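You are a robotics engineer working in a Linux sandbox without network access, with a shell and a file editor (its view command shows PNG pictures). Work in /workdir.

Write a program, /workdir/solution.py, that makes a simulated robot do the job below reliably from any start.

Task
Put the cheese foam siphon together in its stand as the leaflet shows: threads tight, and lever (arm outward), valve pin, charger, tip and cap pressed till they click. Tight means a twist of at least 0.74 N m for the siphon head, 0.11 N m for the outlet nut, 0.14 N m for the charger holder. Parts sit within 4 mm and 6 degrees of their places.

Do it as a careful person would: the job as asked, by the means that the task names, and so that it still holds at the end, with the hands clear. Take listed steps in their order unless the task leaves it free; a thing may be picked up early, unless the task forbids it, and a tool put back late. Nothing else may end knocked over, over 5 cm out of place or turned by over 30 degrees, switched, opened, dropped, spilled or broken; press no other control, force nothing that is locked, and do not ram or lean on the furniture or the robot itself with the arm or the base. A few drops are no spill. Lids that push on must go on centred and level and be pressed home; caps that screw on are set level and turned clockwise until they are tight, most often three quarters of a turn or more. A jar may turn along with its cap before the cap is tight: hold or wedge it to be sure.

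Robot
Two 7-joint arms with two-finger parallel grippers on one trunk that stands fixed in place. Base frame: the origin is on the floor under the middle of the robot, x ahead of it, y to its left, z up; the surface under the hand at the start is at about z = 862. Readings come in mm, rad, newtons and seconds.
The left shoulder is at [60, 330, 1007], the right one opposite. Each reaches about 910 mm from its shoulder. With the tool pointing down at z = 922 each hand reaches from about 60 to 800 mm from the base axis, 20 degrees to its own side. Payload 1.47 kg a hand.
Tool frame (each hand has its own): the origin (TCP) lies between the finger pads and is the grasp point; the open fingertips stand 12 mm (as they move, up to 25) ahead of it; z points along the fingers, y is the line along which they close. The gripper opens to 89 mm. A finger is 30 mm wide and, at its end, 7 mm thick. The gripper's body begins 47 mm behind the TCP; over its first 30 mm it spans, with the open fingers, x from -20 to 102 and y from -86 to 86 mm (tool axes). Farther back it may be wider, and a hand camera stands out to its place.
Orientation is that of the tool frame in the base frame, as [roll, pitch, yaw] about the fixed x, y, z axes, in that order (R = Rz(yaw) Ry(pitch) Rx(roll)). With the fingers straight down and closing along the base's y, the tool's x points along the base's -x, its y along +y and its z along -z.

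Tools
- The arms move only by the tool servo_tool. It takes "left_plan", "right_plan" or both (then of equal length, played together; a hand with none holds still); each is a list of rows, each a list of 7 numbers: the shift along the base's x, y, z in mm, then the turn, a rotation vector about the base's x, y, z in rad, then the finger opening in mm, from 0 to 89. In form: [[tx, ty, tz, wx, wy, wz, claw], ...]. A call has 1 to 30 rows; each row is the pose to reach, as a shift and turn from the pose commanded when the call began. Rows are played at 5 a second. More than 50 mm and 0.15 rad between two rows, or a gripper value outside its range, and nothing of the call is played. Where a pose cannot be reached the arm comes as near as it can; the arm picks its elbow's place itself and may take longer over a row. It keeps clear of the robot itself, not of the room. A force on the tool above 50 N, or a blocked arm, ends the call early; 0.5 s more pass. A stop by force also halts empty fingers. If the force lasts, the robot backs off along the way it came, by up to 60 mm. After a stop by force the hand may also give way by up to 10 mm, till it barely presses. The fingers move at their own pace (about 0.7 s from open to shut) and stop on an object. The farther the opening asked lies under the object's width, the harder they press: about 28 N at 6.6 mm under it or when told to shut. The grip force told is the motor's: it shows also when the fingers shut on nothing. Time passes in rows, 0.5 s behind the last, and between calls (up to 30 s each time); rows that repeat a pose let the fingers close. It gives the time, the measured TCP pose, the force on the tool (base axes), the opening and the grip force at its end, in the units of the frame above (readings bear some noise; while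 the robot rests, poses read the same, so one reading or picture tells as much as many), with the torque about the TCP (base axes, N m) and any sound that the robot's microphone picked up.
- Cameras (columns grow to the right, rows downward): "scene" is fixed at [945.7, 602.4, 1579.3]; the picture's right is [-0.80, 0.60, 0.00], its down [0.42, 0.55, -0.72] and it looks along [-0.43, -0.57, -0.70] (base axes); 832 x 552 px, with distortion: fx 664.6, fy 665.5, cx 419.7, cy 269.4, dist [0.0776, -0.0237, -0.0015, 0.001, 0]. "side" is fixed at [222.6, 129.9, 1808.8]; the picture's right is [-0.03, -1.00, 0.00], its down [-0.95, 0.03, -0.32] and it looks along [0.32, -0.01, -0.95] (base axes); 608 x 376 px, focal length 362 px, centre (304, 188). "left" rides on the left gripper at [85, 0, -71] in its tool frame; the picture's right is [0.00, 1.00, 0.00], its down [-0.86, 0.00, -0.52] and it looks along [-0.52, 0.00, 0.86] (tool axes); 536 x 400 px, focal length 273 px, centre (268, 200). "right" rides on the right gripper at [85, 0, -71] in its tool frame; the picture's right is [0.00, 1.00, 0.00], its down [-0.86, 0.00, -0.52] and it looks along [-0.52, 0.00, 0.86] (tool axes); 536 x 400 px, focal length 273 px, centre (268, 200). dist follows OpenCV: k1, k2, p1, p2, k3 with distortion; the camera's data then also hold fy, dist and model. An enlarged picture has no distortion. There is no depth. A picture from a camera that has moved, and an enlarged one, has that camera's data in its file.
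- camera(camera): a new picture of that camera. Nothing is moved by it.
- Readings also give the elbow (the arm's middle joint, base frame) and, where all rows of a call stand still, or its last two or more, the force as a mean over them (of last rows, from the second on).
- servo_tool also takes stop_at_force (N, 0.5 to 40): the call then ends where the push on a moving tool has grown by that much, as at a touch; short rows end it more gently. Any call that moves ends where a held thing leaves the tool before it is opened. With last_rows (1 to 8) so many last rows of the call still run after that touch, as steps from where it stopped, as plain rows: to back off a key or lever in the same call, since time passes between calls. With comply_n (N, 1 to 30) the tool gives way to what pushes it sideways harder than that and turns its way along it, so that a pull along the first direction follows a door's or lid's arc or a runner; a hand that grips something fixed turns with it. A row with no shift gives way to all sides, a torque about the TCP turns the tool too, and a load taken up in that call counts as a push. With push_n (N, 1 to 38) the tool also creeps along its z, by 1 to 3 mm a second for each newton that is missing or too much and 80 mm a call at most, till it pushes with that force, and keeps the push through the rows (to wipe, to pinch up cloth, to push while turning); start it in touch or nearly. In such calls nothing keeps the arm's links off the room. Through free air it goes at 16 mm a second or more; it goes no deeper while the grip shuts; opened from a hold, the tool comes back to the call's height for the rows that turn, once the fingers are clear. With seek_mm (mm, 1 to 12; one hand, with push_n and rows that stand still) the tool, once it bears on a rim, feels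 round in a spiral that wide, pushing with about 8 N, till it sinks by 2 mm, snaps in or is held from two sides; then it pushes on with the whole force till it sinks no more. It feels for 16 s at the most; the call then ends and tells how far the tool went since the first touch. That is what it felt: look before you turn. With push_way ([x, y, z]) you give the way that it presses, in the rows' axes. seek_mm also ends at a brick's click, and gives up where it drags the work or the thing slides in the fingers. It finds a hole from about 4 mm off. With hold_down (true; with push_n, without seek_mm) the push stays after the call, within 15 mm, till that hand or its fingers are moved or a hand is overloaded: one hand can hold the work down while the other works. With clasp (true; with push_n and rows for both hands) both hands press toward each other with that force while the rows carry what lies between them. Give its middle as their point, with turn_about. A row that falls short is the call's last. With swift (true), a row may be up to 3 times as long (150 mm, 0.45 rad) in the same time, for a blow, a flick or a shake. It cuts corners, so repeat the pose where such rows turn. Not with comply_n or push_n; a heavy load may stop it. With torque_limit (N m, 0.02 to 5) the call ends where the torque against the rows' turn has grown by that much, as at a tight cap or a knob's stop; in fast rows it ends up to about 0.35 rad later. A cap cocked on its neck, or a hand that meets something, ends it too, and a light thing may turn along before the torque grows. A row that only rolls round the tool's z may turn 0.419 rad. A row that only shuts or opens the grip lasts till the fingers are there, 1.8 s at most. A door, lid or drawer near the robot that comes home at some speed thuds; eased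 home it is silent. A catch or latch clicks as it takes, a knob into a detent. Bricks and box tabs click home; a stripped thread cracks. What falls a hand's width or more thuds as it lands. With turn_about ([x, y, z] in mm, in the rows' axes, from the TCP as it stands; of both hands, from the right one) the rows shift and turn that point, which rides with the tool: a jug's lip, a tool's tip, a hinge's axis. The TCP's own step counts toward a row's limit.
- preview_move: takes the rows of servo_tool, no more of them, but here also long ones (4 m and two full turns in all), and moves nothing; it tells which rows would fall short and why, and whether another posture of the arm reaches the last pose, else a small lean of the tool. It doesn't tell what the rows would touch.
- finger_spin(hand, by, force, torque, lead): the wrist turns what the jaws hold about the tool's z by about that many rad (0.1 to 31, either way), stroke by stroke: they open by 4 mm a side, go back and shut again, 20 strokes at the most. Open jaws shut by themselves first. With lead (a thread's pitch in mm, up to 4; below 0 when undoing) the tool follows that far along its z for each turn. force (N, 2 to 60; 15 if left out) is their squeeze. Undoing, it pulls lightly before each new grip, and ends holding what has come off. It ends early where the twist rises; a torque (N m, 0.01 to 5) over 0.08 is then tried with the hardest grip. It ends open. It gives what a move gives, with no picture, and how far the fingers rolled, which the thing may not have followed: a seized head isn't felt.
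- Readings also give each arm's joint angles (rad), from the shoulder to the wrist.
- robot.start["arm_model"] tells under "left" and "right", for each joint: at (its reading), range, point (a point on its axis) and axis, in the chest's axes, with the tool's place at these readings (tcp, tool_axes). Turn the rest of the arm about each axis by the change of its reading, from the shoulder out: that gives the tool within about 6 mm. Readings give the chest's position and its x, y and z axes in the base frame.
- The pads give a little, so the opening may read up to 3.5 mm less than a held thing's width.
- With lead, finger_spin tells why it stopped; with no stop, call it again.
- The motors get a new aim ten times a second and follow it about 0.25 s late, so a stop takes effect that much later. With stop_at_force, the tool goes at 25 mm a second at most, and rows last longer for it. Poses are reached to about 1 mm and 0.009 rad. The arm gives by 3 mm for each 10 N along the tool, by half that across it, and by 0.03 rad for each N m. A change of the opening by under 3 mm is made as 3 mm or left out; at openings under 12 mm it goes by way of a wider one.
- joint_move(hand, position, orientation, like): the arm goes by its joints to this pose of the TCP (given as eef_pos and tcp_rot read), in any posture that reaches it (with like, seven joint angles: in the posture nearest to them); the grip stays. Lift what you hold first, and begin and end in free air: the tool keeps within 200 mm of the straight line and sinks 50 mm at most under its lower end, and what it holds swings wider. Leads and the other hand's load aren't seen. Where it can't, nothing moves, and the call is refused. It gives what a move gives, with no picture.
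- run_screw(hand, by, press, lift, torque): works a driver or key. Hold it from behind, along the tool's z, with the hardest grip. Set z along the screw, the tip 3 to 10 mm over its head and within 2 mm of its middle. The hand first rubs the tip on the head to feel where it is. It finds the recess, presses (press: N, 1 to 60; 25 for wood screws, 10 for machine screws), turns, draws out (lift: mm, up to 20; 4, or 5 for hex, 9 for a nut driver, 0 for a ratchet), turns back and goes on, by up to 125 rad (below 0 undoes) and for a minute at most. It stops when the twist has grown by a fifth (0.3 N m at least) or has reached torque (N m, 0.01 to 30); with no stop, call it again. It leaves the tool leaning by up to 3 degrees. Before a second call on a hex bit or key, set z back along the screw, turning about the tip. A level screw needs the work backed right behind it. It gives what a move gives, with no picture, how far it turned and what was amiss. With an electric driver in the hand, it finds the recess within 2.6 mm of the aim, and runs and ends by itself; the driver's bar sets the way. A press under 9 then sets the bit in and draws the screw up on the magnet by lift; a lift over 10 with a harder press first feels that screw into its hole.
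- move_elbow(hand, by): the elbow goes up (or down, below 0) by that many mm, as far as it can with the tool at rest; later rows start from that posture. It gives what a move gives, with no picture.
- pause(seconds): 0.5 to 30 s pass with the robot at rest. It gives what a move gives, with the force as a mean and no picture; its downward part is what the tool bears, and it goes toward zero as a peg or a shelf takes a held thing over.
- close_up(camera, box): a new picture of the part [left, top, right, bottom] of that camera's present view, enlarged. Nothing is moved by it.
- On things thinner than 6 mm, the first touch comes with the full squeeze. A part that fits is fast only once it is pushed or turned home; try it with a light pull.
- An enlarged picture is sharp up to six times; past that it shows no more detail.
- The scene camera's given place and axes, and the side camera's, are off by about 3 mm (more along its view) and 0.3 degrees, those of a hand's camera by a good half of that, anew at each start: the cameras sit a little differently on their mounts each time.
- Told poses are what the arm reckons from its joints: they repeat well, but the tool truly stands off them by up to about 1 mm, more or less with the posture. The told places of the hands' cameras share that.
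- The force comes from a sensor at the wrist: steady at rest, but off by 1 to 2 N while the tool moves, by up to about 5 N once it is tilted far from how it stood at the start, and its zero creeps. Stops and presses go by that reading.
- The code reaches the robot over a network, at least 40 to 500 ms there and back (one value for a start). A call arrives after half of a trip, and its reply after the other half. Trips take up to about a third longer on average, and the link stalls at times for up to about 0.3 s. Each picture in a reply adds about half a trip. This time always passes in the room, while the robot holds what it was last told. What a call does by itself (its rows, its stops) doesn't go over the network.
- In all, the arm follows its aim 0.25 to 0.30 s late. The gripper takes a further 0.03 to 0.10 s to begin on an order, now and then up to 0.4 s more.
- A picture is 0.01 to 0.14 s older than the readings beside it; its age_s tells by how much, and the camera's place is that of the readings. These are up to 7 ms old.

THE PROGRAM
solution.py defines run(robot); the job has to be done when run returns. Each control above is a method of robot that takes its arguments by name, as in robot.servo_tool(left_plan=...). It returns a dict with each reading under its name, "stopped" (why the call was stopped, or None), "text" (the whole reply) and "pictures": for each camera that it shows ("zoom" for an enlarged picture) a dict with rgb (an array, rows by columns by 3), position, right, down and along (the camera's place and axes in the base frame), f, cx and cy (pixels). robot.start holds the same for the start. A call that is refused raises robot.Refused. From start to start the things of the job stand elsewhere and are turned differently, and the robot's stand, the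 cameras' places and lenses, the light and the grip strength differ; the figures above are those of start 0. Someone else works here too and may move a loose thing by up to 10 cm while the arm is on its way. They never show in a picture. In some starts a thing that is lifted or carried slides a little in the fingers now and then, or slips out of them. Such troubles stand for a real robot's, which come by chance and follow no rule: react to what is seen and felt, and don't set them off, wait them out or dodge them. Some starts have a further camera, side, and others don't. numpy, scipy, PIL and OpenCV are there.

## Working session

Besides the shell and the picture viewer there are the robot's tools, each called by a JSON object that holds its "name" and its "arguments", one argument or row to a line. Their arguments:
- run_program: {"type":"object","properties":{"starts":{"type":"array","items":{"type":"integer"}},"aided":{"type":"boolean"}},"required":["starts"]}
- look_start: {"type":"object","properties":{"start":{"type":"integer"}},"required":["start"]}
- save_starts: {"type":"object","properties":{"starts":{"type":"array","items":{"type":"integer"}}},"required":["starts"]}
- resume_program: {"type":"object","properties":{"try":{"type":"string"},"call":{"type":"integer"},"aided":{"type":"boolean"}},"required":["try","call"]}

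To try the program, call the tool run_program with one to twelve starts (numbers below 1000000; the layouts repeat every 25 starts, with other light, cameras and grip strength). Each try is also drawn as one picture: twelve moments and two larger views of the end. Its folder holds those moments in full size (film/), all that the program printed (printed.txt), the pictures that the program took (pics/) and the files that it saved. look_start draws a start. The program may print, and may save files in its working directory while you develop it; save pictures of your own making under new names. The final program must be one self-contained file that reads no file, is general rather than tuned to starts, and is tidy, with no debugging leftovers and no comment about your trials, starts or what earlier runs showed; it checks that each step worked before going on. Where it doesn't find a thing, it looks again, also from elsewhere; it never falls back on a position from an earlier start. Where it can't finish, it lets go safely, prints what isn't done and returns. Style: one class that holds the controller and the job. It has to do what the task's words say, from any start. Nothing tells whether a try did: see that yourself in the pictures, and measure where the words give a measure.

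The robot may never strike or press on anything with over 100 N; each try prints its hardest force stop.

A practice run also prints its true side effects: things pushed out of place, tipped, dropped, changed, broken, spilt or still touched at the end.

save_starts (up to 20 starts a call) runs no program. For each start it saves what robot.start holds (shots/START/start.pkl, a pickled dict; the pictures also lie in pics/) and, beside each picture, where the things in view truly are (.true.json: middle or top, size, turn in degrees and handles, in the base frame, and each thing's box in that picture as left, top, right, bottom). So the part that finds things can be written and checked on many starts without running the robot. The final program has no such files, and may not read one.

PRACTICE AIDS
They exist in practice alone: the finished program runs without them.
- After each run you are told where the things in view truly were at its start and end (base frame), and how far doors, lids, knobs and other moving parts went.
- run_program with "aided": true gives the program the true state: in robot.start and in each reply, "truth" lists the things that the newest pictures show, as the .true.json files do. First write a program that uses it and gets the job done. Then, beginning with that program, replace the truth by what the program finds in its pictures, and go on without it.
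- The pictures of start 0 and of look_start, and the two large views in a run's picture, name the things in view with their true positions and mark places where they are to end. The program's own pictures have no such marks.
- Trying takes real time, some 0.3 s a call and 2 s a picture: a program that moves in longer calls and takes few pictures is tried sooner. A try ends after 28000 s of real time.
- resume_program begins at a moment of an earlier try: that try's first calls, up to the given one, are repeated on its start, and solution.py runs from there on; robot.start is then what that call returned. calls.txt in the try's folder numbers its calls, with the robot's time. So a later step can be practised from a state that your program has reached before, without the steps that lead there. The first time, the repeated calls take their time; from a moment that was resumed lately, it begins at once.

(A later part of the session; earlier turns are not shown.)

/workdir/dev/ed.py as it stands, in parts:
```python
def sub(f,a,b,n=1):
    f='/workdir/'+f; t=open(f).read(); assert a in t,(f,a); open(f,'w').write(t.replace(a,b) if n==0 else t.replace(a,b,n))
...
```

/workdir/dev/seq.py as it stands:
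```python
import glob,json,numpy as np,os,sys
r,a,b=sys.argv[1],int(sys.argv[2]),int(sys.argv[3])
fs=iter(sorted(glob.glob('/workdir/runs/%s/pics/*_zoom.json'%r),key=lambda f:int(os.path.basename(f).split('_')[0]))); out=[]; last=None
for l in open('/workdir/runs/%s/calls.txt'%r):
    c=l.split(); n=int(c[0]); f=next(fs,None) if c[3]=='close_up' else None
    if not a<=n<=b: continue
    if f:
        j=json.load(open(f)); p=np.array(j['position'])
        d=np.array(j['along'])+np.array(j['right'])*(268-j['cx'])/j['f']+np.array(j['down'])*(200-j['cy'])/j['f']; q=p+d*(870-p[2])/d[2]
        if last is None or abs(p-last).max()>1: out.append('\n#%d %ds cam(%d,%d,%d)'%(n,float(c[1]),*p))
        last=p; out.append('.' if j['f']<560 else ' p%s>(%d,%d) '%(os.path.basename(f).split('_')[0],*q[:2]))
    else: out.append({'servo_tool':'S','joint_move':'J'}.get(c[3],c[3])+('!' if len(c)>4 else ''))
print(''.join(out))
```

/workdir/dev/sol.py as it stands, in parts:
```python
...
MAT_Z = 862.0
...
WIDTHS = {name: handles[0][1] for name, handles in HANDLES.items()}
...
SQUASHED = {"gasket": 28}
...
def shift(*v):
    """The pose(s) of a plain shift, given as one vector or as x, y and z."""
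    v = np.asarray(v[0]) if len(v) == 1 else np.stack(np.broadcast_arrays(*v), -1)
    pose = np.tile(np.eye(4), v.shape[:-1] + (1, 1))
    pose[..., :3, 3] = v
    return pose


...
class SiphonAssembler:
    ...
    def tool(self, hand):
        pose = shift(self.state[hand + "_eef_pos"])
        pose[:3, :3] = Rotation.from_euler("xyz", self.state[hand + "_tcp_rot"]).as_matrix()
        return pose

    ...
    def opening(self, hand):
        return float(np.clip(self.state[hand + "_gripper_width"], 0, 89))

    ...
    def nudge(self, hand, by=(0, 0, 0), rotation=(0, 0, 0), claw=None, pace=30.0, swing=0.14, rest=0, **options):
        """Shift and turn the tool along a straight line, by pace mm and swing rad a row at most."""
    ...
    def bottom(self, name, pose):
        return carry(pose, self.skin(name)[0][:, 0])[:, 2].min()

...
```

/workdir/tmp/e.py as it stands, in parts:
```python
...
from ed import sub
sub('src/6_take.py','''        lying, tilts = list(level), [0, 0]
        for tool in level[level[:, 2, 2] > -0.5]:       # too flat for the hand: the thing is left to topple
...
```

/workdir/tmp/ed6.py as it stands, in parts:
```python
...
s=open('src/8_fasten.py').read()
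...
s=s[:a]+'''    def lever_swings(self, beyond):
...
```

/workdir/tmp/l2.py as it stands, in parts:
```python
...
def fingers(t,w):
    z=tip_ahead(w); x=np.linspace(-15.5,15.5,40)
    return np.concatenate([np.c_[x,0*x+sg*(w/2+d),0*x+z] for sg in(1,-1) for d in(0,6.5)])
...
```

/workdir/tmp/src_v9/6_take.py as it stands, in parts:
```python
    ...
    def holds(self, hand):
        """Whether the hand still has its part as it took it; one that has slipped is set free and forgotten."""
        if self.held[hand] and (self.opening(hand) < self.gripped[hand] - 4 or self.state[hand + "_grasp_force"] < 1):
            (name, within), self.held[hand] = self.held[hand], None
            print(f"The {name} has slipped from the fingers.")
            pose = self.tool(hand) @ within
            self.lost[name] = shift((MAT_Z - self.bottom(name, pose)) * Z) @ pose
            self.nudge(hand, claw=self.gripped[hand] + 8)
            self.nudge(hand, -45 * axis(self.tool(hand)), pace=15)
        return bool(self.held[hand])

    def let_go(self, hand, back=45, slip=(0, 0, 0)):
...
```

View /workdir/tmp/m284.png

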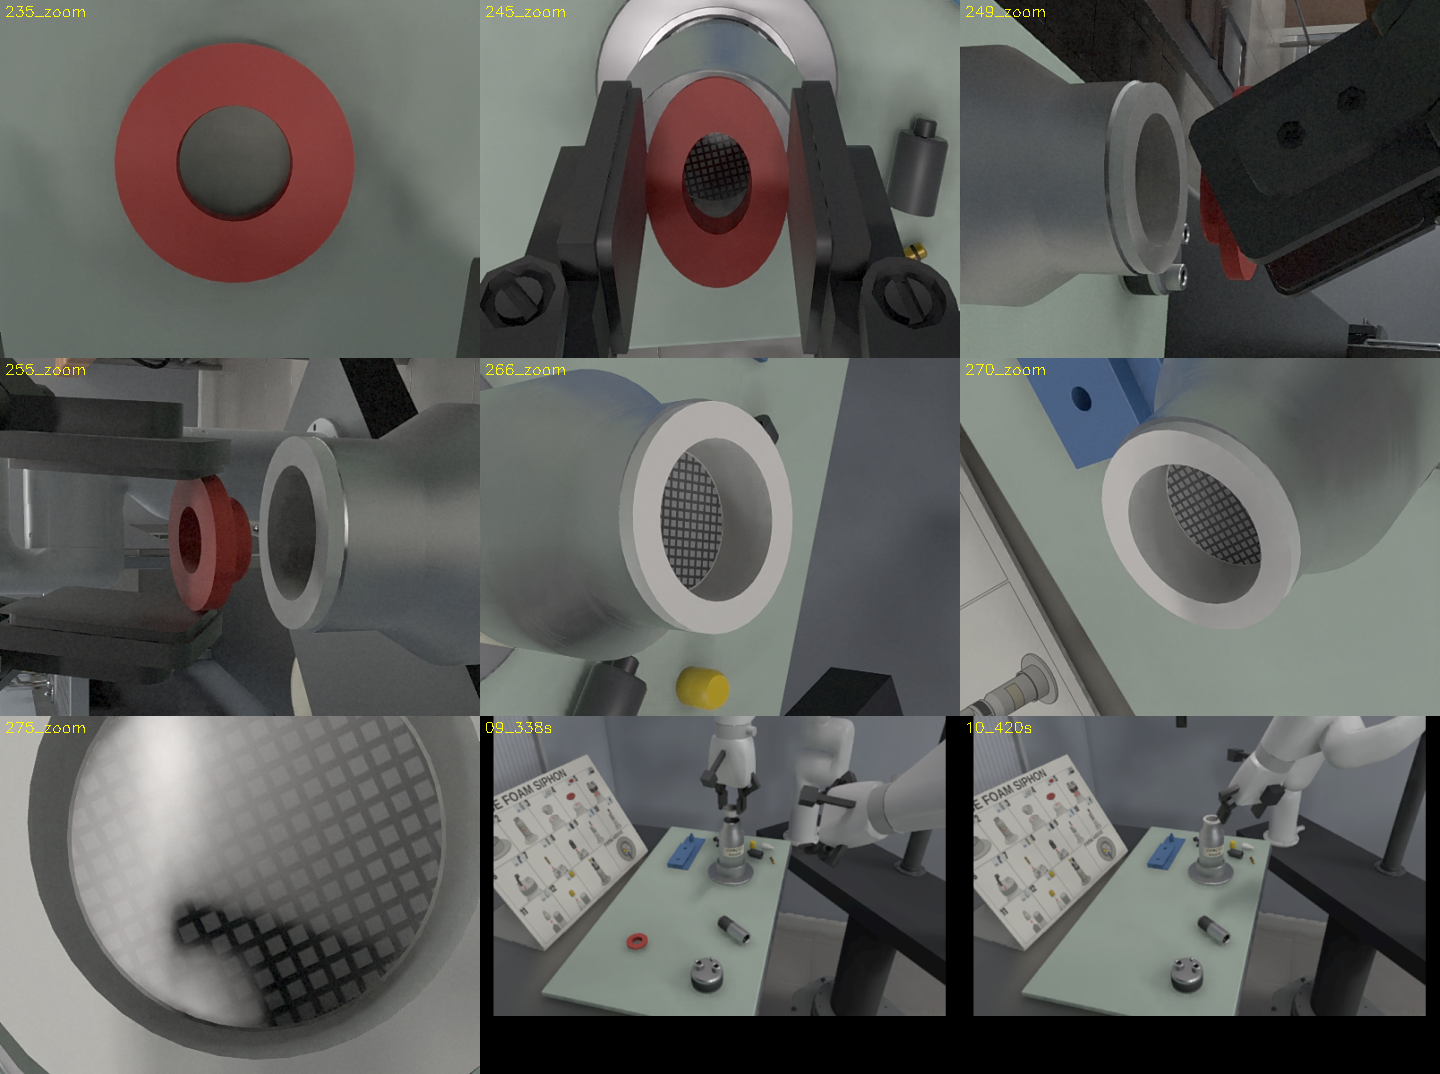

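```bash
cd /workdir
grep -l "gasket has slipped" runs/*/printed.txt | tr '\n' ' '; echo; for p in lever head cap tip pin nut holder charger sieve bottle; do echo $p $(grep -l "$p has slipped" runs/*/printed.txt | wc -l); done; ls -d runs/*_start* | wc -l
cat > solution.py <<'EOF'
import numpy as np
def run(robot):
    print(robot.start['text'][:1500])
    for c in ('right','left'):
        r=robot.camera(camera=c)
        print([(t['name'],t['centre'],t['tilt']) for t in r.get('truth',[]) if t['name'].split()[-1] in('sieve','gasket','bottle')])
EOF
```

```text
runs/035_start214/printed.txt runs/039_start225/printed.txt runs/040_start234/printed.txt runs/041_start239/printed.txt runs/045_start239/printed.txt runs/046_start239/printed.txt runs/048_start239/printed.txt runs/049_start247/printed.txt runs/049_start254/printed.txt runs/066_start283/printed.txt runs/066_start284/printed.txt 
lever 1
head 3
cap 3
tip 3
pin 0
nut 0
holder 1
charger 0
sieve 0
bottle 2
214
```

{"name": "resume_program", "arguments": {
  "try": "066_start284",
  "call": 224,
  "aided": true
}}

```text
start 284: the program ran to its end; ended at 409 s after 2 calls; force stops 0; side effects: siphon sieve is still touched; siphon gasket is still touched; picture: runs/067_start284/film.png
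truly, at the start (base frame, mm): siphon stand middle [603.0, -80.0, 881.0], turned 37.0 degrees; siphon bottle middle [671.0, -176.0, 934.0], turned 137.0 degrees; neck sieve middle [538.0, 12.0, 871.0], turned -112.0 degrees; head gasket middle [797.0, 8.0, 867.0], turned -166.0 degrees; siphon head middle [721.0, 164.0, 884.0], turned -44.0 degrees; siphon lever middle [449.0, -268.0, 868.0], turned -54.0 degrees; brass valve pin middle [368.0, -106.0, 866.0], turned 159.0 degrees; outlet nut middle [477.0, -51.0, 873.0], turned 45.0 degrees; gas charger middle [508.0, -159.0, 871.0], turned 177.0 degrees; charger holder middle [613.0, 83.0, 875.0], turned -79.0 degrees; foam tip middle [782.0, -108.0, 871.0], turned 80.0 degrees; tip cap middle [369.0, -198.0, 871.0], turned -32.0 degrees; small drying block middle [547.0, -264.0, 878.0], turned -135.0 degrees
truly, at the end (base frame, mm): siphon stand middle [495.0, -116.0, 881.0], turned 37.0 degrees; siphon bottle middle [495.0, -116.0, 942.0], turned 168.0 degrees; neck sieve middle [495.0, -117.0, 1010.0], turned -124.0 degrees; head gasket middle [496.0, -116.0, 1018.0], turned 168.0 degrees; siphon head middle [721.0, 164.0, 884.0], turned -44.0 degrees; siphon lever middle [449.0, -268.0, 868.0], turned -54.0 degrees; brass valve pin middle [368.0, -106.0, 866.0], turned 159.0 degrees; outlet nut middle [396.0, -150.0, 873.0], turned 30.0 degrees; gas charger middle [420.0, -230.0, 871.0], turned -90.0 degrees; charger holder middle [613.0, 83.0, 875.0], turned -79.0 degrees; foam tip middle [341.0, -161.0, 872.0], turned 30.0 degrees; tip cap middle [369.0, -198.0, 871.0], turned -32.0 degrees; small drying block middle [547.0, -264.0, 878.0], turned -135.0 degrees; leaflet middle [857.0, -287.0, 983.0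], turned -141.0 degrees
clock: 408.5
left_eef_pos: [493.3, -113.3, 1049.8]
left_tcp_rot: [3.141, -0.524, -0.857]
left_contact_force: [0.4, -0.3, 1.4]
left_ft_torque: [0.05, 0.06, 0.01]
left_gripper_width: 25.2
left_grasp_force: 5.7
left_joint angles: [0.651, 0.117, 0.145, 1.869, 0.028, 0.635, -0.086]
left_elbow: [124.1, 272.0, 1292.1]
right_eef_pos: [518.8, -192.4, 1051.8]
right_tcp_rot: [-1.838, -0.139, 0.402]
right_contact_force: [0.1, -0.7, -0.2]
right_ft_torque: [0.05, 0.0, -0.03]
right_gripper_width: 88.7
right_grasp_force: 0.0
right_joint angles: [-0.209, 0.374, 0.021, 1.705, 1.04, 1.89, -0.813]
right_elbow: [213.0, -360.8, 1261.0]
left joints allow a turn about the tool's z of: [2.967, -3.142]
chest position: [-0.1, -0.1, 1007.1]
chest axes: [[1.0, 0.0, 0.0], [0.0, 1.0, 0.0], [0.0, 0.0, 1.0]]
stopped in row 5 (left hand): the force on the tool changed by as much as was asked; the commanded pose now lies on the row's line, as far along as the tool got
[('siphon bottle', [495.0, -116.0, 943.0], 0), ('neck sieve', [496.0, -116.0, 1010.0], 0), ('head gasket', [495.0, -117.0, 1020.0], 3)]
[('siphon bottle', [495.0, -116.0, 942.0], 0), ('neck sieve', [496.0, -116.0, 1010.0], 0), ('head gasket', [496.0, -117.0, 1019.0], 2)]
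```

{"name": "resume_program", "arguments": {
  "try": "066_start284",
  "call": 223,
  "aided": true
}}

```text
start 284: the program ran to its end; ended at 407 s after 2 calls; force stops 0; side effects: siphon gasket is still touched; picture: runs/068_start284/film.png
truly, at the start (base frame, mm): siphon stand middle [603.0, -80.0, 881.0], turned 37.0 degrees; siphon bottle middle [671.0, -176.0, 934.0], turned 137.0 degrees; neck sieve middle [538.0, 12.0, 871.0], turned -112.0 degrees; head gasket middle [797.0, 8.0, 867.0], turned -166.0 degrees; siphon head middle [721.0, 164.0, 884.0], turned -44.0 degrees; siphon lever middle [449.0, -268.0, 868.0], turned -54.0 degrees; brass valve pin middle [368.0, -106.0, 866.0], turned 159.0 degrees; outlet nut middle [477.0, -51.0, 873.0], turned 45.0 degrees; gas charger middle [508.0, -159.0, 871.0], turned 177.0 degrees; charger holder middle [613.0, 83.0, 875.0], turned -79.0 degrees; foam tip middle [782.0, -108.0, 871.0], turned 80.0 degrees; tip cap middle [369.0, -198.0, 871.0], turned -32.0 degrees; small drying block middle [547.0, -264.0, 878.0], turned -135.0 degrees
truly, at the end (base frame, mm): siphon stand middle [495.0, -116.0, 881.0], turned 37.0 degrees; siphon bottle middle [495.0, -116.0, 942.0], turned 168.0 degrees; neck sieve middle [495.0, -116.0, 1010.0], turned -126.0 degrees; head gasket middle [494.0, -116.0, 1027.0], turned 165.0 degrees; siphon head middle [721.0, 164.0, 884.0], turned -44.0 degrees; siphon lever middle [449.0, -268.0, 868.0], turned -54.0 degrees; brass valve pin middle [368.0, -106.0, 866.0], turned 159.0 degrees; outlet nut middle [396.0, -150.0, 873.0], turned 30.0 degrees; gas charger middle [420.0, -230.0, 871.0], turned -90.0 degrees; charger holder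 middle [613.0, 83.0, 875.0], turned -79.0 degrees; foam tip middle [341.0, -161.0, 872.0], turned 30.0 degrees; tip cap middle [369.0, -198.0, 871.0], turned -32.0 degrees; small drying block middle [547.0, -264.0, 878.0], turned -135.0 degrees; leaflet middle [857.0, -287.0, 983.0], turned -141.0 degrees
clock: 406.5
left_eef_pos: [492.6, -113.7, 1052.3]
left_tcp_rot: [3.141, -0.527, -0.857]
left_contact_force: [0.4, -0.2, -0.1]
left_ft_torque: [0.03, 0.04, 0.02]
left_gripper_width: 29.3
left_grasp_force: 2.8
left_joint angles: [0.653, 0.112, 0.143, 1.868, 0.028, 0.635, -0.084]
left_elbow: [123.1, 273.0, 1292.1]
right_eef_pos: [518.8, -192.4, 1051.7]
right_tcp_rot: [-1.838, -0.139, 0.402]
right_contact_force: [0.0, -0.8, -0.2]
right_ft_torque: [0.05, 0.0, -0.04]
right_gripper_width: 88.7
right_grasp_force: 0.0
right_joint angles: [-0.209, 0.374, 0.021, 1.705, 1.04, 1.89, -0.813]
right_elbow: [213.0, -360.8, 1261.0]
left joints allow a turn about the tool's z of: [2.967, -3.142]
chest position: [-0.1, -0.1, 1007.1]
chest axes: [[1.0, 0.0, 0.0], [0.0, 1.0, 0.0], [0.0, 0.0, 1.0]]
[('siphon bottle', [495.0, -116.0, 942.0], 0), ('neck sieve', [495.0, -116.0, 1010.0], 0), ('head gasket', [494.0, -116.0, 1027.0], 1)]
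[('siphon bottle', [495.0, -116.0, 942.0], 0), ('neck sieve', [495.0, -116.0, 1010.0], 0), ('head gasket', [494.0, -116.0, 1027.0], 1)]
```

```bash
cd /workdir && for r in 035_start214 039_start225 040_start234 041_start239 049_start247 049_start254; do echo "== $r"; python dev/seq.py $r 0 420 | grep -B3 -A2 "SSSSSSS" | head -9 | cut -c1-110; done
cat > dev/stub_common.py <<'EOF'
import numpy as np, time
from scipy.spatial.transform import Rotation
class T:
    def __init__(s,robot,h): s.r=robot; s.h=h; s.st=dict(robot.start)
    def go(s,by=(0,0,0),claw=28,n=1,rot=(0,0,0),show=True,**k):
        rows=[[float(v) for v in np.r_[by,rot]*(i+1)/n]+[float(claw)] for i in range(n)]
        r=s.r.servo_tool(**{s.h+'_plan':rows},**k); s.st=r; h=s.h
        if show: print('go',np.round(by,1),claw,'->',r[h+'_eef_pos'],'F',r[h+'_contact_force'],'w',r[h+'_gripper_width'],'g',r[h+'_grasp_force'],(r['stopped'] or '')[:70],[l for l in r['text'].split('\n') if 'heard' in l])
        return r
    def axis(s): return Rotation.from_euler('xyz',s.st[s.h+'_tcp_rot']).as_matrix()[:,2]
    def truth(s,show=True,cam=None):
        t={t['name'].split()[-1]:(t['centre'],t['tilt']) for t in s.r.camera(camera=cam or s.h).get('truth',[]) if t['name'].split()[-1] in('sieve','gasket')}
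        if show: print('    ',t)
        return t
EOF
cat dev/stub_common.py - > solution.py <<'EOF'
def run(robot):
    t=T(robot,'left')
    t.go(claw=37.3); t.truth()
    t.go(-45*t.axis(),37.3,3); t.truth()
    t.go((0,0,10),37.3); t.truth()
    t.go((0,0,30),37.3); t.truth()
EOF
```

```text
== 035_start214
JJJJJclose_upclose_upclose_upclose_upclose_upJJclose_upclose_upclose_upclose_upJJclose_upclose_upclose_upclose
== 039_start225
#128 212s cam(335,48,1075) p153>(954,274) SSSSSJJJ
#137 224s cam(352,55,1100) p163>(705,182) JJJ
#141 229s cam(513,-12,1136) p167>(468,241) JJSJJ
#147 239s cam(776,199,1015) p174>(694,221) SSSSSSSSJ
#157 253s cam(697,218,1099) p185>(693,220) J
#159 254s cam(691,162,1241).
--
#221 337s cam(566,63,1130).JJJJ
#226 344s cam(352,53,1122) p260>(734,195) JJJJJ
== 040_start234
#84 118s cam(518,39,1048) p102>(640,-32) JJJSJJ
#91 158s cam(539,-114,1015) p111>(477,-49) SSSSSJSSSSJJSJJ
#107 199s cam(588,-162,1013) p130>(507,-157) SSSSSJSSSSSJJ
#121 240s cam(649,54,1019).SSSSSSSSSSJ
#133 266s cam(478,-135,1172) p160>(475,-141) SJJ
#137 273s cam(636,-236,1087).SSSSSJJS
--
#214 404s cam(807,9,1042) p249>(799,13) SSSSSJJS
#223 420s cam(489,-174,1165) p259>(458,-101) SJJ
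== 041_start239
#88 161s cam(574,-129,1049) p108>(574,14) J
#90 168s cam(487,-213,1213) p110>(486,-206) J
#92 170s cam(458,-185,1105) p113>(455,-189) J
#94 202s cam(522,71,1020).SSSSSSSSSSJ
#106 225s cam(479,-15,1173) p129>(478,-22) SJJ
#110 232s cam(698,27,1087).SSSSSJJS
--
#156 310s cam(387,-100,1150) p185>(596,76) SSSSSJJJJ
#166 328s cam(596,-66,1137) p196>(351,25) JJJJ
== 049_start247
#131 258s cam(331,-241,1095) p159>(458,467) SSSSSJJJJJJ
#143 281s cam(247,-23,1135) p173>(505,-23) JJ
#146 285s cam(430,84,1135) p176>(298,-140) JJSJJ
#152 296s cam(602,175,1014) p183>(524,204) SSSSSSSSJ
#162 312s cam(525,202,1099) p194>(520,203) J
#164 315s cam(656,125,1242)....JJ
--
#228 412s cam(408,-69,1150).JJ
#231 418s cam(331,-243,1101) p268>(464,494) JJJJ
== 049_start254
#123 260s cam(516,-160,1075) p151>(13,265) SSSSSJJJ
#132 277s cam(410,-173,1135) p161>(364,79) JJ
#135 281s cam(274,-94,1137) p164>(517,-5) JJSJJ
#141 294s cam(427,47,1014) p171>(363,101) SSSSSSSSJJ
#152 312s cam(362,101,1099) p183>(362,105) J
#154 314s cam(377,104,1241)....J
--
#210 401s cam(401,-111,1150).JJ
#213 407s cam(414,-199,1122) p249>(342,205) J
```

{"name": "resume_program", "arguments": {
  "try": "066_start284",
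  "call": 224,
  "aided": true
}}

```text
start 284: the program ran to its end; ended at 413 s after 8 calls; force stops 0; side effects: none; picture: runs/069_start284/film.png
truly, at the start (base frame, mm): siphon stand middle [603.0, -80.0, 881.0], turned 37.0 degrees; siphon bottle middle [671.0, -176.0, 934.0], turned 137.0 degrees; neck sieve middle [538.0, 12.0, 871.0], turned -112.0 degrees; head gasket middle [797.0, 8.0, 867.0], turned -166.0 degrees; siphon head middle [721.0, 164.0, 884.0], turned -44.0 degrees; siphon lever middle [449.0, -268.0, 868.0], turned -54.0 degrees; brass valve pin middle [368.0, -106.0, 866.0], turned 159.0 degrees; outlet nut middle [477.0, -51.0, 873.0], turned 45.0 degrees; gas charger middle [508.0, -159.0, 871.0], turned 177.0 degrees; charger holder middle [613.0, 83.0, 875.0], turned -79.0 degrees; foam tip middle [782.0, -108.0, 871.0], turned 80.0 degrees; tip cap middle [369.0, -198.0, 871.0], turned -32.0 degrees; small drying block middle [547.0, -264.0, 878.0], turned -135.0 degrees
truly, at the end (base frame, mm): siphon stand middle [495.0, -116.0, 881.0], turned 37.0 degrees; siphon bottle middle [495.0, -116.0, 942.0], turned 168.0 degrees; neck sieve middle [495.0, -115.0, 1010.0], turned -124.0 degrees; head gasket middle [494.0, -115.0, 1018.0], turned 167.0 degrees; siphon head middle [721.0, 164.0, 884.0], turned -44.0 degrees; siphon lever middle [449.0, -268.0, 868.0], turned -54.0 degrees; brass valve pin middle [368.0, -106.0, 866.0], turned 159.0 degrees; outlet nut middle [396.0, -150.0, 873.0], turned 30.0 degrees; gas charger middle [420.0, -230.0, 871.0], turned -90.0 degrees; charger holder middle [613.0, 83.0, 875.0], turned -79.0 degrees; foam tip middle [341.0, -161.0, 872.0], turned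 30.0 degrees; tip cap middle [369.0, -198.0, 871.0], turned -32.0 degrees; small drying block middle [547.0, -264.0, 878.0], turned -135.0 degrees; leaflet middle [857.0, -287.0, 983.0], turned -141.0 degrees
go [0 0 0] 37.3 -> [493.1, -112.9, 1048.8] F [0.6, -0.4, -0.1] w 37.1 g 0.1  []
     {'sieve': ([496.0, -116.0, 1010.0], 0), 'gasket': ([495.0, -117.0, 1018.0], 0)}
go [-14.7  17.   39. ] 37.3 -> [478.7, -96.2, 1088.3] F [0.5, -0.5, -0.4] w 36.8 g 0.0  []
     {'sieve': ([495.0, -115.0, 1010.0], 0), 'gasket': ([494.0, -115.0, 1018.0], 0)}
go [ 0  0 10] 37.3 -> [478.3, -96.2, 1098.2] F [0.5, -0.4, -0.5] w 36.8 g 0.1  []
     {'sieve': ([495.0, -115.0, 1010.0], 0), 'gasket': ([494.0, -115.0, 1018.0], 0)}
go [ 0  0 30] 37.3 -> [478.4, -96.5, 1126.7] F [0.8, -0.4, -0.7] w 36.8 g 0.0  []
     {'sieve': ([495.0, -115.0, 1010.0], 0), 'gasket': ([494.0, -115.0, 1018.0], 0)}
```

```bash
cd /workdir && cat dev/stub_common.py - > solution.py <<'EOF'
def run(robot):
    print([l for l in robot.start['text'].split('\n') if l.startswith(('left_','stopped','clock')) or 'heard' in l])
    t=T(robot,'left')
    for c in ('right','left','scene','right'): t.truth(cam=c)
EOF
```

```text
(no output)
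```

{"name": "resume_program", "arguments": {
  "try": "066_start284",
  "call": 225,
  "aided": true
}}

```text
start 284: the program ran to its end; ended at 410 s after 4 calls; force stops 0; side effects: siphon gasket is still touched; picture: runs/070_start284/film.png
truly, at the start (base frame, mm): siphon stand middle [603.0, -80.0, 881.0], turned 37.0 degrees; siphon bottle middle [671.0, -176.0, 934.0], turned 137.0 degrees; neck sieve middle [538.0, 12.0, 871.0], turned -112.0 degrees; head gasket middle [797.0, 8.0, 867.0], turned -166.0 degrees; siphon head middle [721.0, 164.0, 884.0], turned -44.0 degrees; siphon lever middle [449.0, -268.0, 868.0], turned -54.0 degrees; brass valve pin middle [368.0, -106.0, 866.0], turned 159.0 degrees; outlet nut middle [477.0, -51.0, 873.0], turned 45.0 degrees; gas charger middle [508.0, -159.0, 871.0], turned 177.0 degrees; charger holder middle [613.0, 83.0, 875.0], turned -79.0 degrees; foam tip middle [782.0, -108.0, 871.0], turned 80.0 degrees; tip cap middle [369.0, -198.0, 871.0], turned -32.0 degrees; small drying block middle [547.0, -264.0, 878.0], turned -135.0 degrees
truly, at the end (base frame, mm): siphon stand middle [495.0, -116.0, 881.0], turned 37.0 degrees; siphon bottle middle [495.0, -116.0, 942.0], turned 168.0 degrees; neck sieve middle [496.0, -116.0, 1010.0], turned -124.0 degrees; head gasket middle [495.0, -117.0, 1019.0], turned 168.0 degrees; siphon head middle [721.0, 164.0, 884.0], turned -44.0 degrees; siphon lever middle [449.0, -268.0, 868.0], turned -54.0 degrees; brass valve pin middle [368.0, -106.0, 866.0], turned 159.0 degrees; outlet nut middle [396.0, -150.0, 873.0], turned 30.0 degrees; gas charger middle [420.0, -230.0, 871.0], turned -90.0 degrees; charger holder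 middle [613.0, 83.0, 875.0], turned -79.0 degrees; foam tip middle [341.0, -161.0, 872.0], turned 30.0 degrees; tip cap middle [369.0, -198.0, 871.0], turned -32.0 degrees; small drying block middle [547.0, -264.0, 878.0], turned -135.0 degrees; leaflet middle [857.0, -287.0, 983.0], turned -141.0 degrees
['clock: 409.6', 'left_eef_pos: [493.3, -113.1, 1048.8]', 'left_tcp_rot: [3.141, -0.524, -0.857]', 'left_contact_force: [0.6, -0.4, -0.1]', 'left_mean force: [0.58, -0.36, 0.19]', 'left_ft_torque: [0.05, 0.07, 0.01]', 'left_gripper_width: 37.1', 'left_grasp_force: 1.0', 'left_joint angles: [0.651, 0.117, 0.145, 1.871, 0.028, 0.634, -0.086]', 'left_elbow: [123.9, 271.9, 1292.1]']
     {'sieve': ([496.0, -116.0, 1010.0], 0), 'gasket': ([495.0, -117.0, 1018.0], 0)}
     {'sieve': ([496.0, -116.0, 1010.0], 0), 'gasket': ([495.0, -117.0, 1018.0], 0)}
     {'sieve': ([496.0, -116.0, 1010.0], 0), 'gasket': ([495.0, -117.0, 1018.0], 0)}
     {'sieve': ([496.0, -116.0, 1010.0], 0), 'gasket': ([495.0, -117.0, 1019.0], 0)}
```

{"name": "resume_program", "arguments": {
  "try": "066_start284",
  "call": 226,
  "aided": true
}}

```text
start 284: the program ran to its end; ended at 412 s after 4 calls; force stops 0; side effects: siphon gasket is still touched; picture: runs/071_start284/film.png
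truly, at the start (base frame, mm): siphon stand middle [603.0, -80.0, 881.0], turned 37.0 degrees; siphon bottle middle [671.0, -176.0, 934.0], turned 137.0 degrees; neck sieve middle [538.0, 12.0, 871.0], turned -112.0 degrees; head gasket middle [797.0, 8.0, 867.0], turned -166.0 degrees; siphon head middle [721.0, 164.0, 884.0], turned -44.0 degrees; siphon lever middle [449.0, -268.0, 868.0], turned -54.0 degrees; brass valve pin middle [368.0, -106.0, 866.0], turned 159.0 degrees; outlet nut middle [477.0, -51.0, 873.0], turned 45.0 degrees; gas charger middle [508.0, -159.0, 871.0], turned 177.0 degrees; charger holder middle [613.0, 83.0, 875.0], turned -79.0 degrees; foam tip middle [782.0, -108.0, 871.0], turned 80.0 degrees; tip cap middle [369.0, -198.0, 871.0], turned -32.0 degrees; small drying block middle [547.0, -264.0, 878.0], turned -135.0 degrees
truly, at the end (base frame, mm): siphon stand middle [495.0, -116.0, 881.0], turned 37.0 degrees; siphon bottle middle [495.0, -116.0, 942.0], turned 168.0 degrees; neck sieve middle [495.0, -115.0, 1010.0], turned -124.0 degrees; head gasket middle [480.0, -100.0, 1057.0], turned 168.0 degrees; siphon head middle [721.0, 164.0, 884.0], turned -44.0 degrees; siphon lever middle [449.0, -268.0, 868.0], turned -54.0 degrees; brass valve pin middle [368.0, -106.0, 866.0], turned 159.0 degrees; outlet nut middle [396.0, -150.0, 873.0], turned 30.0 degrees; gas charger middle [420.0, -230.0, 871.0], turned -90.0 degrees; charger holder middle [613.0, 83.0, 875.0], turned -79.0 degrees; foam tip middle [341.0, -161.0, 872.0], turned 30.0 degrees; tip cap middle [369.0, -198.0, 871.0], turned -32.0 degrees; small drying block middle [547.0, -264.0, 878.0], turned -135.0 degrees; leaflet middle [857.0, -287.0, 983.0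], turned -141.0 degrees
['clock: 410.8', 'left_eef_pos: [478.0, -96.1, 1087.8]', 'left_tcp_rot: [3.141, -0.525, -0.857]', 'left_contact_force: [0.4, -0.4, -0.6]', 'left_ft_torque: [0.03, 0.03, 0.02]', 'left_gripper_width: 37.1', 'left_grasp_force: 0.5', 'left_joint angles: [0.641, 0.019, 0.145, 1.874, 0.049, 0.724, -0.099]', 'left_elbow: [102.1, 289.0, 1299.1]']
     {'sieve': ([495.0, -115.0, 1010.0], 0), 'gasket': ([480.0, -100.0, 1057.0], 1)}
     {'sieve': ([495.0, -115.0, 1010.0], 0), 'gasket': ([480.0, -100.0, 1057.0], 1)}
     {'sieve': ([495.0, -115.0, 1010.0], 0), 'gasket': ([480.0, -100.0, 1057.0], 1)}
     {'sieve': ([495.0, -115.0, 1010.0], 0), 'gasket': ([480.0, -100.0, 1057.0], 1)}
```

```bash
cd /workdir
for r in runs/06[1-5]_start280; do echo "== $r"; head -c 1500 $r/printed.txt; done; sed -n 192,200p runs/060_start280/calls.txt
cat dev/stub_common.py - > solution.py <<'EOF'
def run(robot):
    print([l for l in robot.start['text'].split('\n') if l.startswith(('left_','right_','stopped','clock')) and 'joint' not in l and 'elbow' not in l or 'heard' in l])
    t=T(robot,'left')
    for c in ('right','left'): t.truth(cam=c)
EOF
```

```text
== runs/061_start280
start {'eef_pos': [481.0, -26.5, 1048.3], 'tcp_rot': [-3.141, 0.531, -1.548], 'contact_force': [0.5, -0.5, 0.8], 'ft_torque': [0.03, 0.05, 0.04], 'gripper_width': 29.5, 'grasp_force': 5.5} stopped in row 5 (right hand): the force on the tool changed by as much as was asked; the commanded pose now lies on the row's line, as far along as the tool got []
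   [('neck sieve', [481.0, -24.0, 1010.0], 0), ('head gasket', [481.0, -24.0, 1019.0], 2)]
open {'eef_pos': [480.9, -26.5, 1048.3], 'tcp_rot': [-3.141, 0.531, -1.548], 'contact_force': [0.5, -0.2, 0.3], 'mean force': [0.52, -0.22, 0.27], 'ft_torque': [0.0, 0.05, 0.04], 'gripper_width': 53.6, 'grasp_force': 0.1} None []
   [('neck sieve', [481.0, -24.0, 1010.0], 0), ('head gasket', [481.0, -25.0, 1018.0], 0)]
[-0.01095046  0.50627774 -0.86230095]
back {'eef_pos': [481.4, -49.5, 1087.2], 'tcp_rot': [-3.14, 0.531, -1.55], 'contact_force': [0.2, -0.1, 0.5], 'ft_torque': [-0.04, 0.01, 0.01], 'gripper_width': 53.6, 'grasp_force': 0.1} None []
   [('neck sieve', [481.0, -24.0, 1010.0], 0), ('head gasket', [481.0, -25.0, 1018.0], 0)]
== runs/062_start280
Traceback (most recent call last):
  File "solution.py", line 3, in run
    for h in ('left','right'): print(h,r[h+'_eef_pos'],r[h+'_tcp_rot'],r[h+'_joint angles'],r[h+'_gripper_width'])
                                       ~^^^^^^^^^^^^^^
KeyError: 'left_eef_pos'
== runs/063_start280
open 349.5 {'eef_pos': [480.9, -26.5, 1048.3], 'tcp_rot': [-3.141, 0.531, -1.548], 'contact_force': [0.7, -0.2, 0.3], 'mean force': [0.61, -0.18, 0.33], 'ft_torque': [-0.02, 0.08, 0.05], 'gripper_width': 53.6, 'grasp_force': 0.2} None [] [('neck sieve', [481.0, -24.0, 1010.0], 0), ('head gasket', [481.0, -24.0, 1018.0], 0)]
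== runs/064_start280
349.7 {'eef_pos': [480.8, -26.5, 1048.0], 'tcp_rot': [3.142, 0.531, -1.548], 'contact_force': [0.3, -0.2, 0.2], 'mean force': [0.46, -0.18, 0.34], 'ft_torque': [0.0, 0.03, 0.02], 'gripper_width': 53.6, 'grasp_force': 0.1} None 53.6
right_grasp_force: 0.1
right_joint angles: [0.386, -0.047, 0.056, 1.977, 0.564, 1.052, 1.745]
right_elbow: [94.9, -312.9, 1302.2]
right joints allow a turn about the tool's z of: [1.222, -4.712]
chest position: [-0.0, -0.1, 1007.1]
chest axes: [[1.0, 0.0, 0.0], [0.0, 1.0, 0.0], [0.0, 0.0, 1.0]]
[('neck sieve', [485.0, -17.0, 1037.0], 126), ('head gasket', [462.0, -21.0, 1030.0], 82)]
== runs/065_start280
60 29/3 27/3 29/2 29/2 [([481.0, -23.0, 1010.0], 0), ([481.0, -22.0, 1018.0], 0)] 29/2 29/2 29/2 29/2 29/2 29/3 29/2 29/3 29/3 29/3 [([481.0, -23.0, 1010.0], 0), ([481.0, -22.0, 1018.0], 0)] 29/3 29/3 29/3 29/3 29/3 29/3 29/3 29/3 29/2 29/3 [([481.0, -23.0, 1010.0], 0), ([480.0, -22.0, 1018.0], 4)] 29/2 29/2 29/3 29/2 28/0 [([481.0, -23.0, 1010.0], 0), ([482.0, -22.0, 1018.0], 0)] 28/0 [([481.0, -23.0, 1010.0], 0), ([482.0, -22.0, 1018.0], 0)] 28/0 [([481.0, -23.0, 1010.0], 0), ([482.0, -22.0, 1018.0], 0)] 28/0 [([481.0, -23.0, 1010.0], 0), ([481.0, -22.0, 1018.0], 0)] 28/0 [([480.0, -25.0, 1010.0], 0), ([480.0, -23.0, 1018.0], 0)] 28/0 [([480.0, -24.0, 1010.0], 0), ([481.0, -23.0, 1018.0], 0)] real 567 s
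192 343.0 s joint_move
193 343.2 s close_up
194 345.3 s servo_tool
195 346.3 s servo_tool
196 348.3 s servo_tool
197 349.7 s servo_tool
198 351.0 s servo_tool
199 353.2 s joint_move
200 355.3 s joint_move
```

{"name": "resume_program", "arguments": {
  "try": "066_start283",
  "call": 205,
  "aided": true
}}

```text
start 283: the program ran to its end; ended at 364 s after 2 calls; force stops 0; side effects: siphon sieve is still touched; siphon gasket is still touched; picture: runs/072_start283/film.png
truly, at the start (base frame, mm): siphon stand middle [697.0, -13.0, 881.0], turned 58.0 degrees; siphon bottle middle [534.0, 283.0, 934.0], turned 171.0 degrees; neck sieve middle [489.0, -201.0, 871.0], turned 80.0 degrees; head gasket middle [583.0, 196.0, 867.0], turned -114.0 degrees; siphon head middle [669.0, 219.0, 884.0], turned -179.0 degrees; siphon lever middle [655.0, 108.0, 868.0], turned -51.0 degrees; brass valve pin middle [570.0, -208.0, 866.0], turned -33.0 degrees; outlet nut middle [504.0, -266.0, 873.0], turned 84.0 degrees; gas charger middle [685.0, 116.0, 871.0], turned 71.0 degrees; charger holder middle [641.0, -171.0, 875.0], turned -98.0 degrees; foam tip middle [551.0, -75.0, 871.0], turned -157.0 degrees; tip cap middle [533.0, 15.0, 871.0], turned 135.0 degrees
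truly, at the end (base frame, mm): siphon stand middle [513.0, 76.0, 881.0], turned 58.0 degrees; siphon bottle middle [513.0, 76.0, 942.0], turned 142.0 degrees; neck sieve middle [513.0, 77.0, 1010.0], turned 112.0 degrees; head gasket middle [513.0, 75.0, 1018.0], turned -130.0 degrees; siphon head middle [669.0, 219.0, 884.0], turned -179.0 degrees; siphon lever middle [655.0, 108.0, 868.0], turned -51.0 degrees; brass valve pin middle [570.0, -208.0, 866.0], turned -33.0 degrees; outlet nut middle [504.0, -266.0, 873.0], turned 84.0 degrees; gas charger middle [685.0, 116.0, 871.0], turned 71.0 degrees; charger holder middle [641.0, -171.0, 875.0], turned -98.0 degrees; foam tip middle [551.0, -75.0, 871.0], turned -157.0 degrees; tip cap middle [508.0, -125.0, 871.0], turned 134.0 degrees; small drying block middle [723.0, -200.0, 878.0], turned -90.0 degrees
['clock: 364.1', 'left_eef_pos: [512.6, 74.5, 1044.8]', 'left_tcp_rot: [3.141, -0.005, -0.442]', 'left_contact_force: [0.0, -0.2, 4.3]', 'left_ft_torque: [0.11, -0.04, -0.01]', 'left_gripper_width: 22.0', 'left_grasp_force: 9.0', 'right_eef_pos: [404.7, 35.6, 1108.5]', 'right_tcp_rot: [3.14, 0.779, -2.8]', 'right_contact_force: [1.2, 0.6, 0.6]', 'right_ft_torque: [-0.09, 0.18, 0.01]', 'right_gripper_width: 88.7', 'right_grasp_force: 0.1']
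     {'sieve': ([513.0, 76.0, 1010.0], 0), 'gasket': ([513.0, 75.0, 1018.0], 0)}
     {'sieve': ([513.0, 76.0, 1010.0], 0), 'gasket': ([513.0, 75.0, 1018.0], 0)}
```

```bash
cd /workdir && cat > tmp/edit10.py <<'EOF'
import sys; sys.path.insert(0,'dev')
from ed import sub
sub('src/6_take.py','''        if self.held[hand] and (self.opening(hand) < self.gripped[hand] - 4 or self.state[hand + "_grasp_force"] < 1):
            (name, within), self.held[hand] = self.held[hand], None
            print(f"The {name} has slipped from the fingers.")
            pose = self.tool(hand) @ within
            self.lost[name] = shift((MAT_Z - self.bottom(name, pose)) * Z) @ pose
            self.nudge(hand, claw=self.gripped[hand] + 8)
            self.nudge(hand, -45 * axis(self.tool(hand)), pace=15)
        return bool(self.held[hand])
''','''        if not self.held[hand]:
            return False
        name, within = self.held[hand]
        narrower = name not in SQUASHED and self.opening(hand) < self.gripped[hand] - 4
        if narrower or self.state[hand + "_grasp_force"] < 1:
            print(f"The {name} has slipped from the fingers.")
            pose, self.held[hand] = self.tool(hand) @ within, None
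            self.lost[name] = shift((MAT_Z - self.bottom(name, pose)) * Z) @ pose
            self.nudge(hand, claw=max(self.gripped[hand], WIDTHS[name]) + 8)
            self.nudge(hand, -45 * axis(self.tool(hand)), pace=15)
        return bool(self.held[hand])
''')
EOF
python tmp/edit10.py; grep -n "holds(" src/*.py | wc -l
cat dev/stub_common.py - > solution.py <<'EOF'
def run(robot):
    t=T(robot,'left'); rng=np.random.default_rng(1); t0=time.time()
    t.go(claw=54); home=np.array(t.st['left_eef_pos'])+(0,0.5,-0.3); g=t.truth()
    def to(p,claw,**k): return t.go(np.array(p)-t.st['left_eef_pos'],claw,show=False,**k)
    for i in range(44):
        if time.time()-t0>780: break
        c=np.r_[g['gasket'][0][:2],0]; base=np.r_[c[:2]+(-0.4,-0.5),home[2]]
        to(base,54); r=t.go(claw=28,show=False)
        if r['left_grasp_force']<1: print('no grip'); t.go(claw=54); home[2]-=0.4; g=t.truth(); continue
        a=rng.uniform(0,6.28); d=(0.8,1.3,1.8)[i%3]; h=rng.uniform(5.3,7)
        t.go((0,0,8),show=False); r=t.go((d*np.cos(a),d*np.sin(a),h-8),show=False)
        slow=i%2
        if slow: robot.servo_tool(left_plan=[[0]*6+[w] for w in (32,36,40,44,54)])
        else: t.go(claw=54,show=False)
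        t.st=robot.camera(camera='left') | {k:v for k,v in r.items() if k.startswith('left_')}
        g={x['name'].split()[-1]:(x['centre'],x['tilt']) for x in t.st['truth'] if x['name'].split()[-1] in('sieve','gasket')}
        ok='gasket' in g and g['gasket'][0][2]<1019.5 and g['gasket'][1]<4
        print(i,'slow' if slow else 'fast','d%.1f h%.1f'%(d,h),'F%.1f'%r['left_contact_force'][2],'ok' if ok else ('BAD',g))
        if not ok:
            if 'gasket' not in g or g['gasket'][1]>25 or g['gasket'][0][2]<1010: break
            p=np.array(g['gasket'][0]); s=np.array(g['sieve'][0])
            to(np.r_[p[:2]+(-0.4,-0.5),home[2]+p[2]-1018.5],54); t.go(claw=28,show=False); t.go((0,0,4),show=False); t.go(np.r_[(s-p)[:2],0],show=False); t.go((0,0,-5),n=3,show=False); t.go(claw=54,show=False); g=t.truth()
    print('real',time.time()-t0)
EOF
```

```text
9
```

{"name": "resume_program", "arguments": {
  "try": "066_start283",
  "call": 205,
  "aided": true
}}

```text
start 283: the program crashed; ended at 621 s after 277 calls; force stops 0; side effects: none; picture: runs/073_start283/film.png
truly, at the start (base frame, mm): siphon stand middle [697.0, -13.0, 881.0], turned 58.0 degrees; siphon bottle middle [534.0, 283.0, 934.0], turned 171.0 degrees; neck sieve middle [489.0, -201.0, 871.0], turned 80.0 degrees; head gasket middle [583.0, 196.0, 867.0], turned -114.0 degrees; siphon head middle [669.0, 219.0, 884.0], turned -179.0 degrees; siphon lever middle [655.0, 108.0, 868.0], turned -51.0 degrees; brass valve pin middle [570.0, -208.0, 866.0], turned -33.0 degrees; outlet nut middle [504.0, -266.0, 873.0], turned 84.0 degrees; gas charger middle [685.0, 116.0, 871.0], turned 71.0 degrees; charger holder middle [641.0, -171.0, 875.0], turned -98.0 degrees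; foam tip middle [551.0, -75.0, 871.0], turned -157.0 degrees; tip cap middle [533.0, 15.0, 871.0], turned 135.0 degrees
truly, at the end (base frame, mm): siphon stand middle [513.0, 76.0, 881.0], turned 58.0 degrees; siphon bottle middle [513.0, 76.0, 942.0], turned 142.0 degrees; neck sieve middle [618.0, -62.0, 871.0], turned 34.0 degrees; head gasket middle [508.0, 78.0, 879.0], turned 44.0 degrees; siphon head middle [669.0, 219.0, 884.0], turned -179.0 degrees; siphon lever middle [655.0, 108.0, 868.0], turned -51.0 degrees; brass valve pin middle [570.0, -208.0, 866.0], turned -33.0 degrees; outlet nut middle [504.0, -266.0, 873.0], turned 84.0 degrees; gas charger middle [685.0, 116.0, 871.0], turned 71.0 degrees; charger holder middle [638.0, -170.0, 875.0], turned 171.0 degrees; foam tip middle [551.0, -75.0, 871.0], turned -157.0 degrees; tip cap middle [508.0, -125.0, 871.0], turned 134.0 degrees; small drying block middle [723.0, -200.0, 878.0], turned -90.0 degrees
 [-0.5, -0.3, 0.9] w 53.6 g 0.2  []
     {'sieve': ([513.0, 76.0, 1010.0], 0), 'gasket': ([513.0, 75.0, 1018.0], 0)}
0 fast d0.8 h6.9 F0.6 ok
1 slow d1.3 h6.9 F1.0 ok
2 fast d1.8 h6.0 F0.7 ok
3 slow d0.8 h6.0 F1.1 ok
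4 fast d1.3 h5.3 F1.0 ok
5 slow d1.8 h6.2 F0.9 ok
6 fast d0.8 h6.6 F0.7 ok
7 slow d1.3 h6.1 F0.8 ok
8 fast d1.8 h6.0 F0.2 ok
9 slow d0.8 h5.7 F0.4 ok
10 fast d1.3 h5.8 F0.7 ok
11 slow d1.8 h7.0 F0.4 ok
12 fast d0.8 h6.5 F0.7 ok
13 slow d1.3 h5.8 F0.8 ok
14 fast d1.8 h6.9 F0.6 ok
15 slow d0.8 h5.5 F0.5 ok
16 fast d1.3 h6.6 F0.3 ok
17 slow d1.8 h6.9 F0.9 ok
18 fast d0.8 h6.2 F0.6 ok
19 slow d1.3 h5.4 F0.6 ok
20 fast d1.8 h6.7 F1.0 ('BAD', {'sieve': ([512.0, 75.0, 1010.0], 0), 'gasket': ([511.0, 72.0, 1023.0], 13)})
     {'sieve': ([513.0, 75.0, 1010.0], 0), 'gasket': ([514.0, 76.0, 1018.0], 0)}
21 slow d0.8 h5.7 F0.4 ok
22 fast d1.3 h6.2 F0.4 ok
23 slow d1.8 h6.6 F0.7 ok
24 fast d0.8 h6.7 F0.9 ok
25 slow d1.3 h6.6 F0.4 ok
26 fast d1.8 h6.7 F0.5 ok
27 slow d0.8 h5.4 F0.6 ok
28 fast d1.3 h6.8 F0.9 ok
29 slow d1.8 h6.1 F1.7 ok
30 fast d0.8 h5.3 F0.7 ok
31 slow d1.3 h6.5 F0.3 ok
32 fast d1.8 h5.8 F0.8 ok
33 slow d0.8 h6.4 F0.0 ok
34 fast d1.3 h6.9 F0.3 ok
35 slow d1.8 h6.1 F0.3 ok
36 fast d0.8 h6.0 F0.4 ok
37 slow d1.3 h5.3 F0.4 ok
38 fast d1.8 h6.9 F0.5 ok
39 slow d0.8 h6.8 F0.4 ok
40 fast d1.3 h5.7 F0.1 ok
41 slow d1.8 h5.7 F0.2 ok
42 fast d0.8 h5.4 F0.6 ok
43 slow d1.3 h5.6 F0.8 ('BAD', {'sieve': ([642.0, -109.0, 891.0], 62), 'gasket': ([519.0, 74.0, 1017.0], 19)})
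Traceback (most recent call last):
  File "solution.py", line 36, in run
    to(np.r_[p[:2]+(-0.4,-0.5),home[2]+p[2]-1018.5],54); t.go(claw=28,show=False); t.go((0,0,4),show=False); t.go(np.r_[(s-p)[:2],0],show=False); t.go((0,0,-5),n=3,show=False); t.go(claw=54,show=False); g=t.truth()
                                                                                                             ~~~~^^^^^^^^^^^^^^^^^^^^^^^^^^^^^^^
  File "solution.py", line 7, in go
    r=s.r.servo_tool(**{s.h+'_plan':rows},**k); s.st=r; h=s.h
Refused: row 1 steps farther than a row can; nothing moved
```

```bash
cd /workdir; tail -8 runs/073_start283/calls.txt; ls runs/073_start283/pics | tail -4
cat dev/stub_common.py - > solution.py <<'EOF'
def run(robot):
    print([l for l in robot.start['text'].split('\n') if l.startswith(('left_','stopped','clock')) and 'joint' not in l and 'elbow' not in l or 'heard' in l])
    t=T(robot,'left')
    t.truth(cam='right')
    robot.close_up(camera='right',box=[168,125,368,275]); robot.close_up(camera='left',box=[168,150,368,300])
    for w in (31.5,35,38.5,42,46,54):
        t.go(claw=w); t.truth(cam='right'); robot.close_up(camera='left',box=[168,150,368,300])
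EOF
```

```text
474 613.6 s servo_tool
475 614.5 s servo_tool
476 615.3 s servo_tool
477 617.4 s servo_tool
478 617.5 s camera
479 618.4 s servo_tool
480 619.6 s servo_tool
481 620.5 s servo_tool
519_left.json
519_left.png
525_left.json
525_left.png
```

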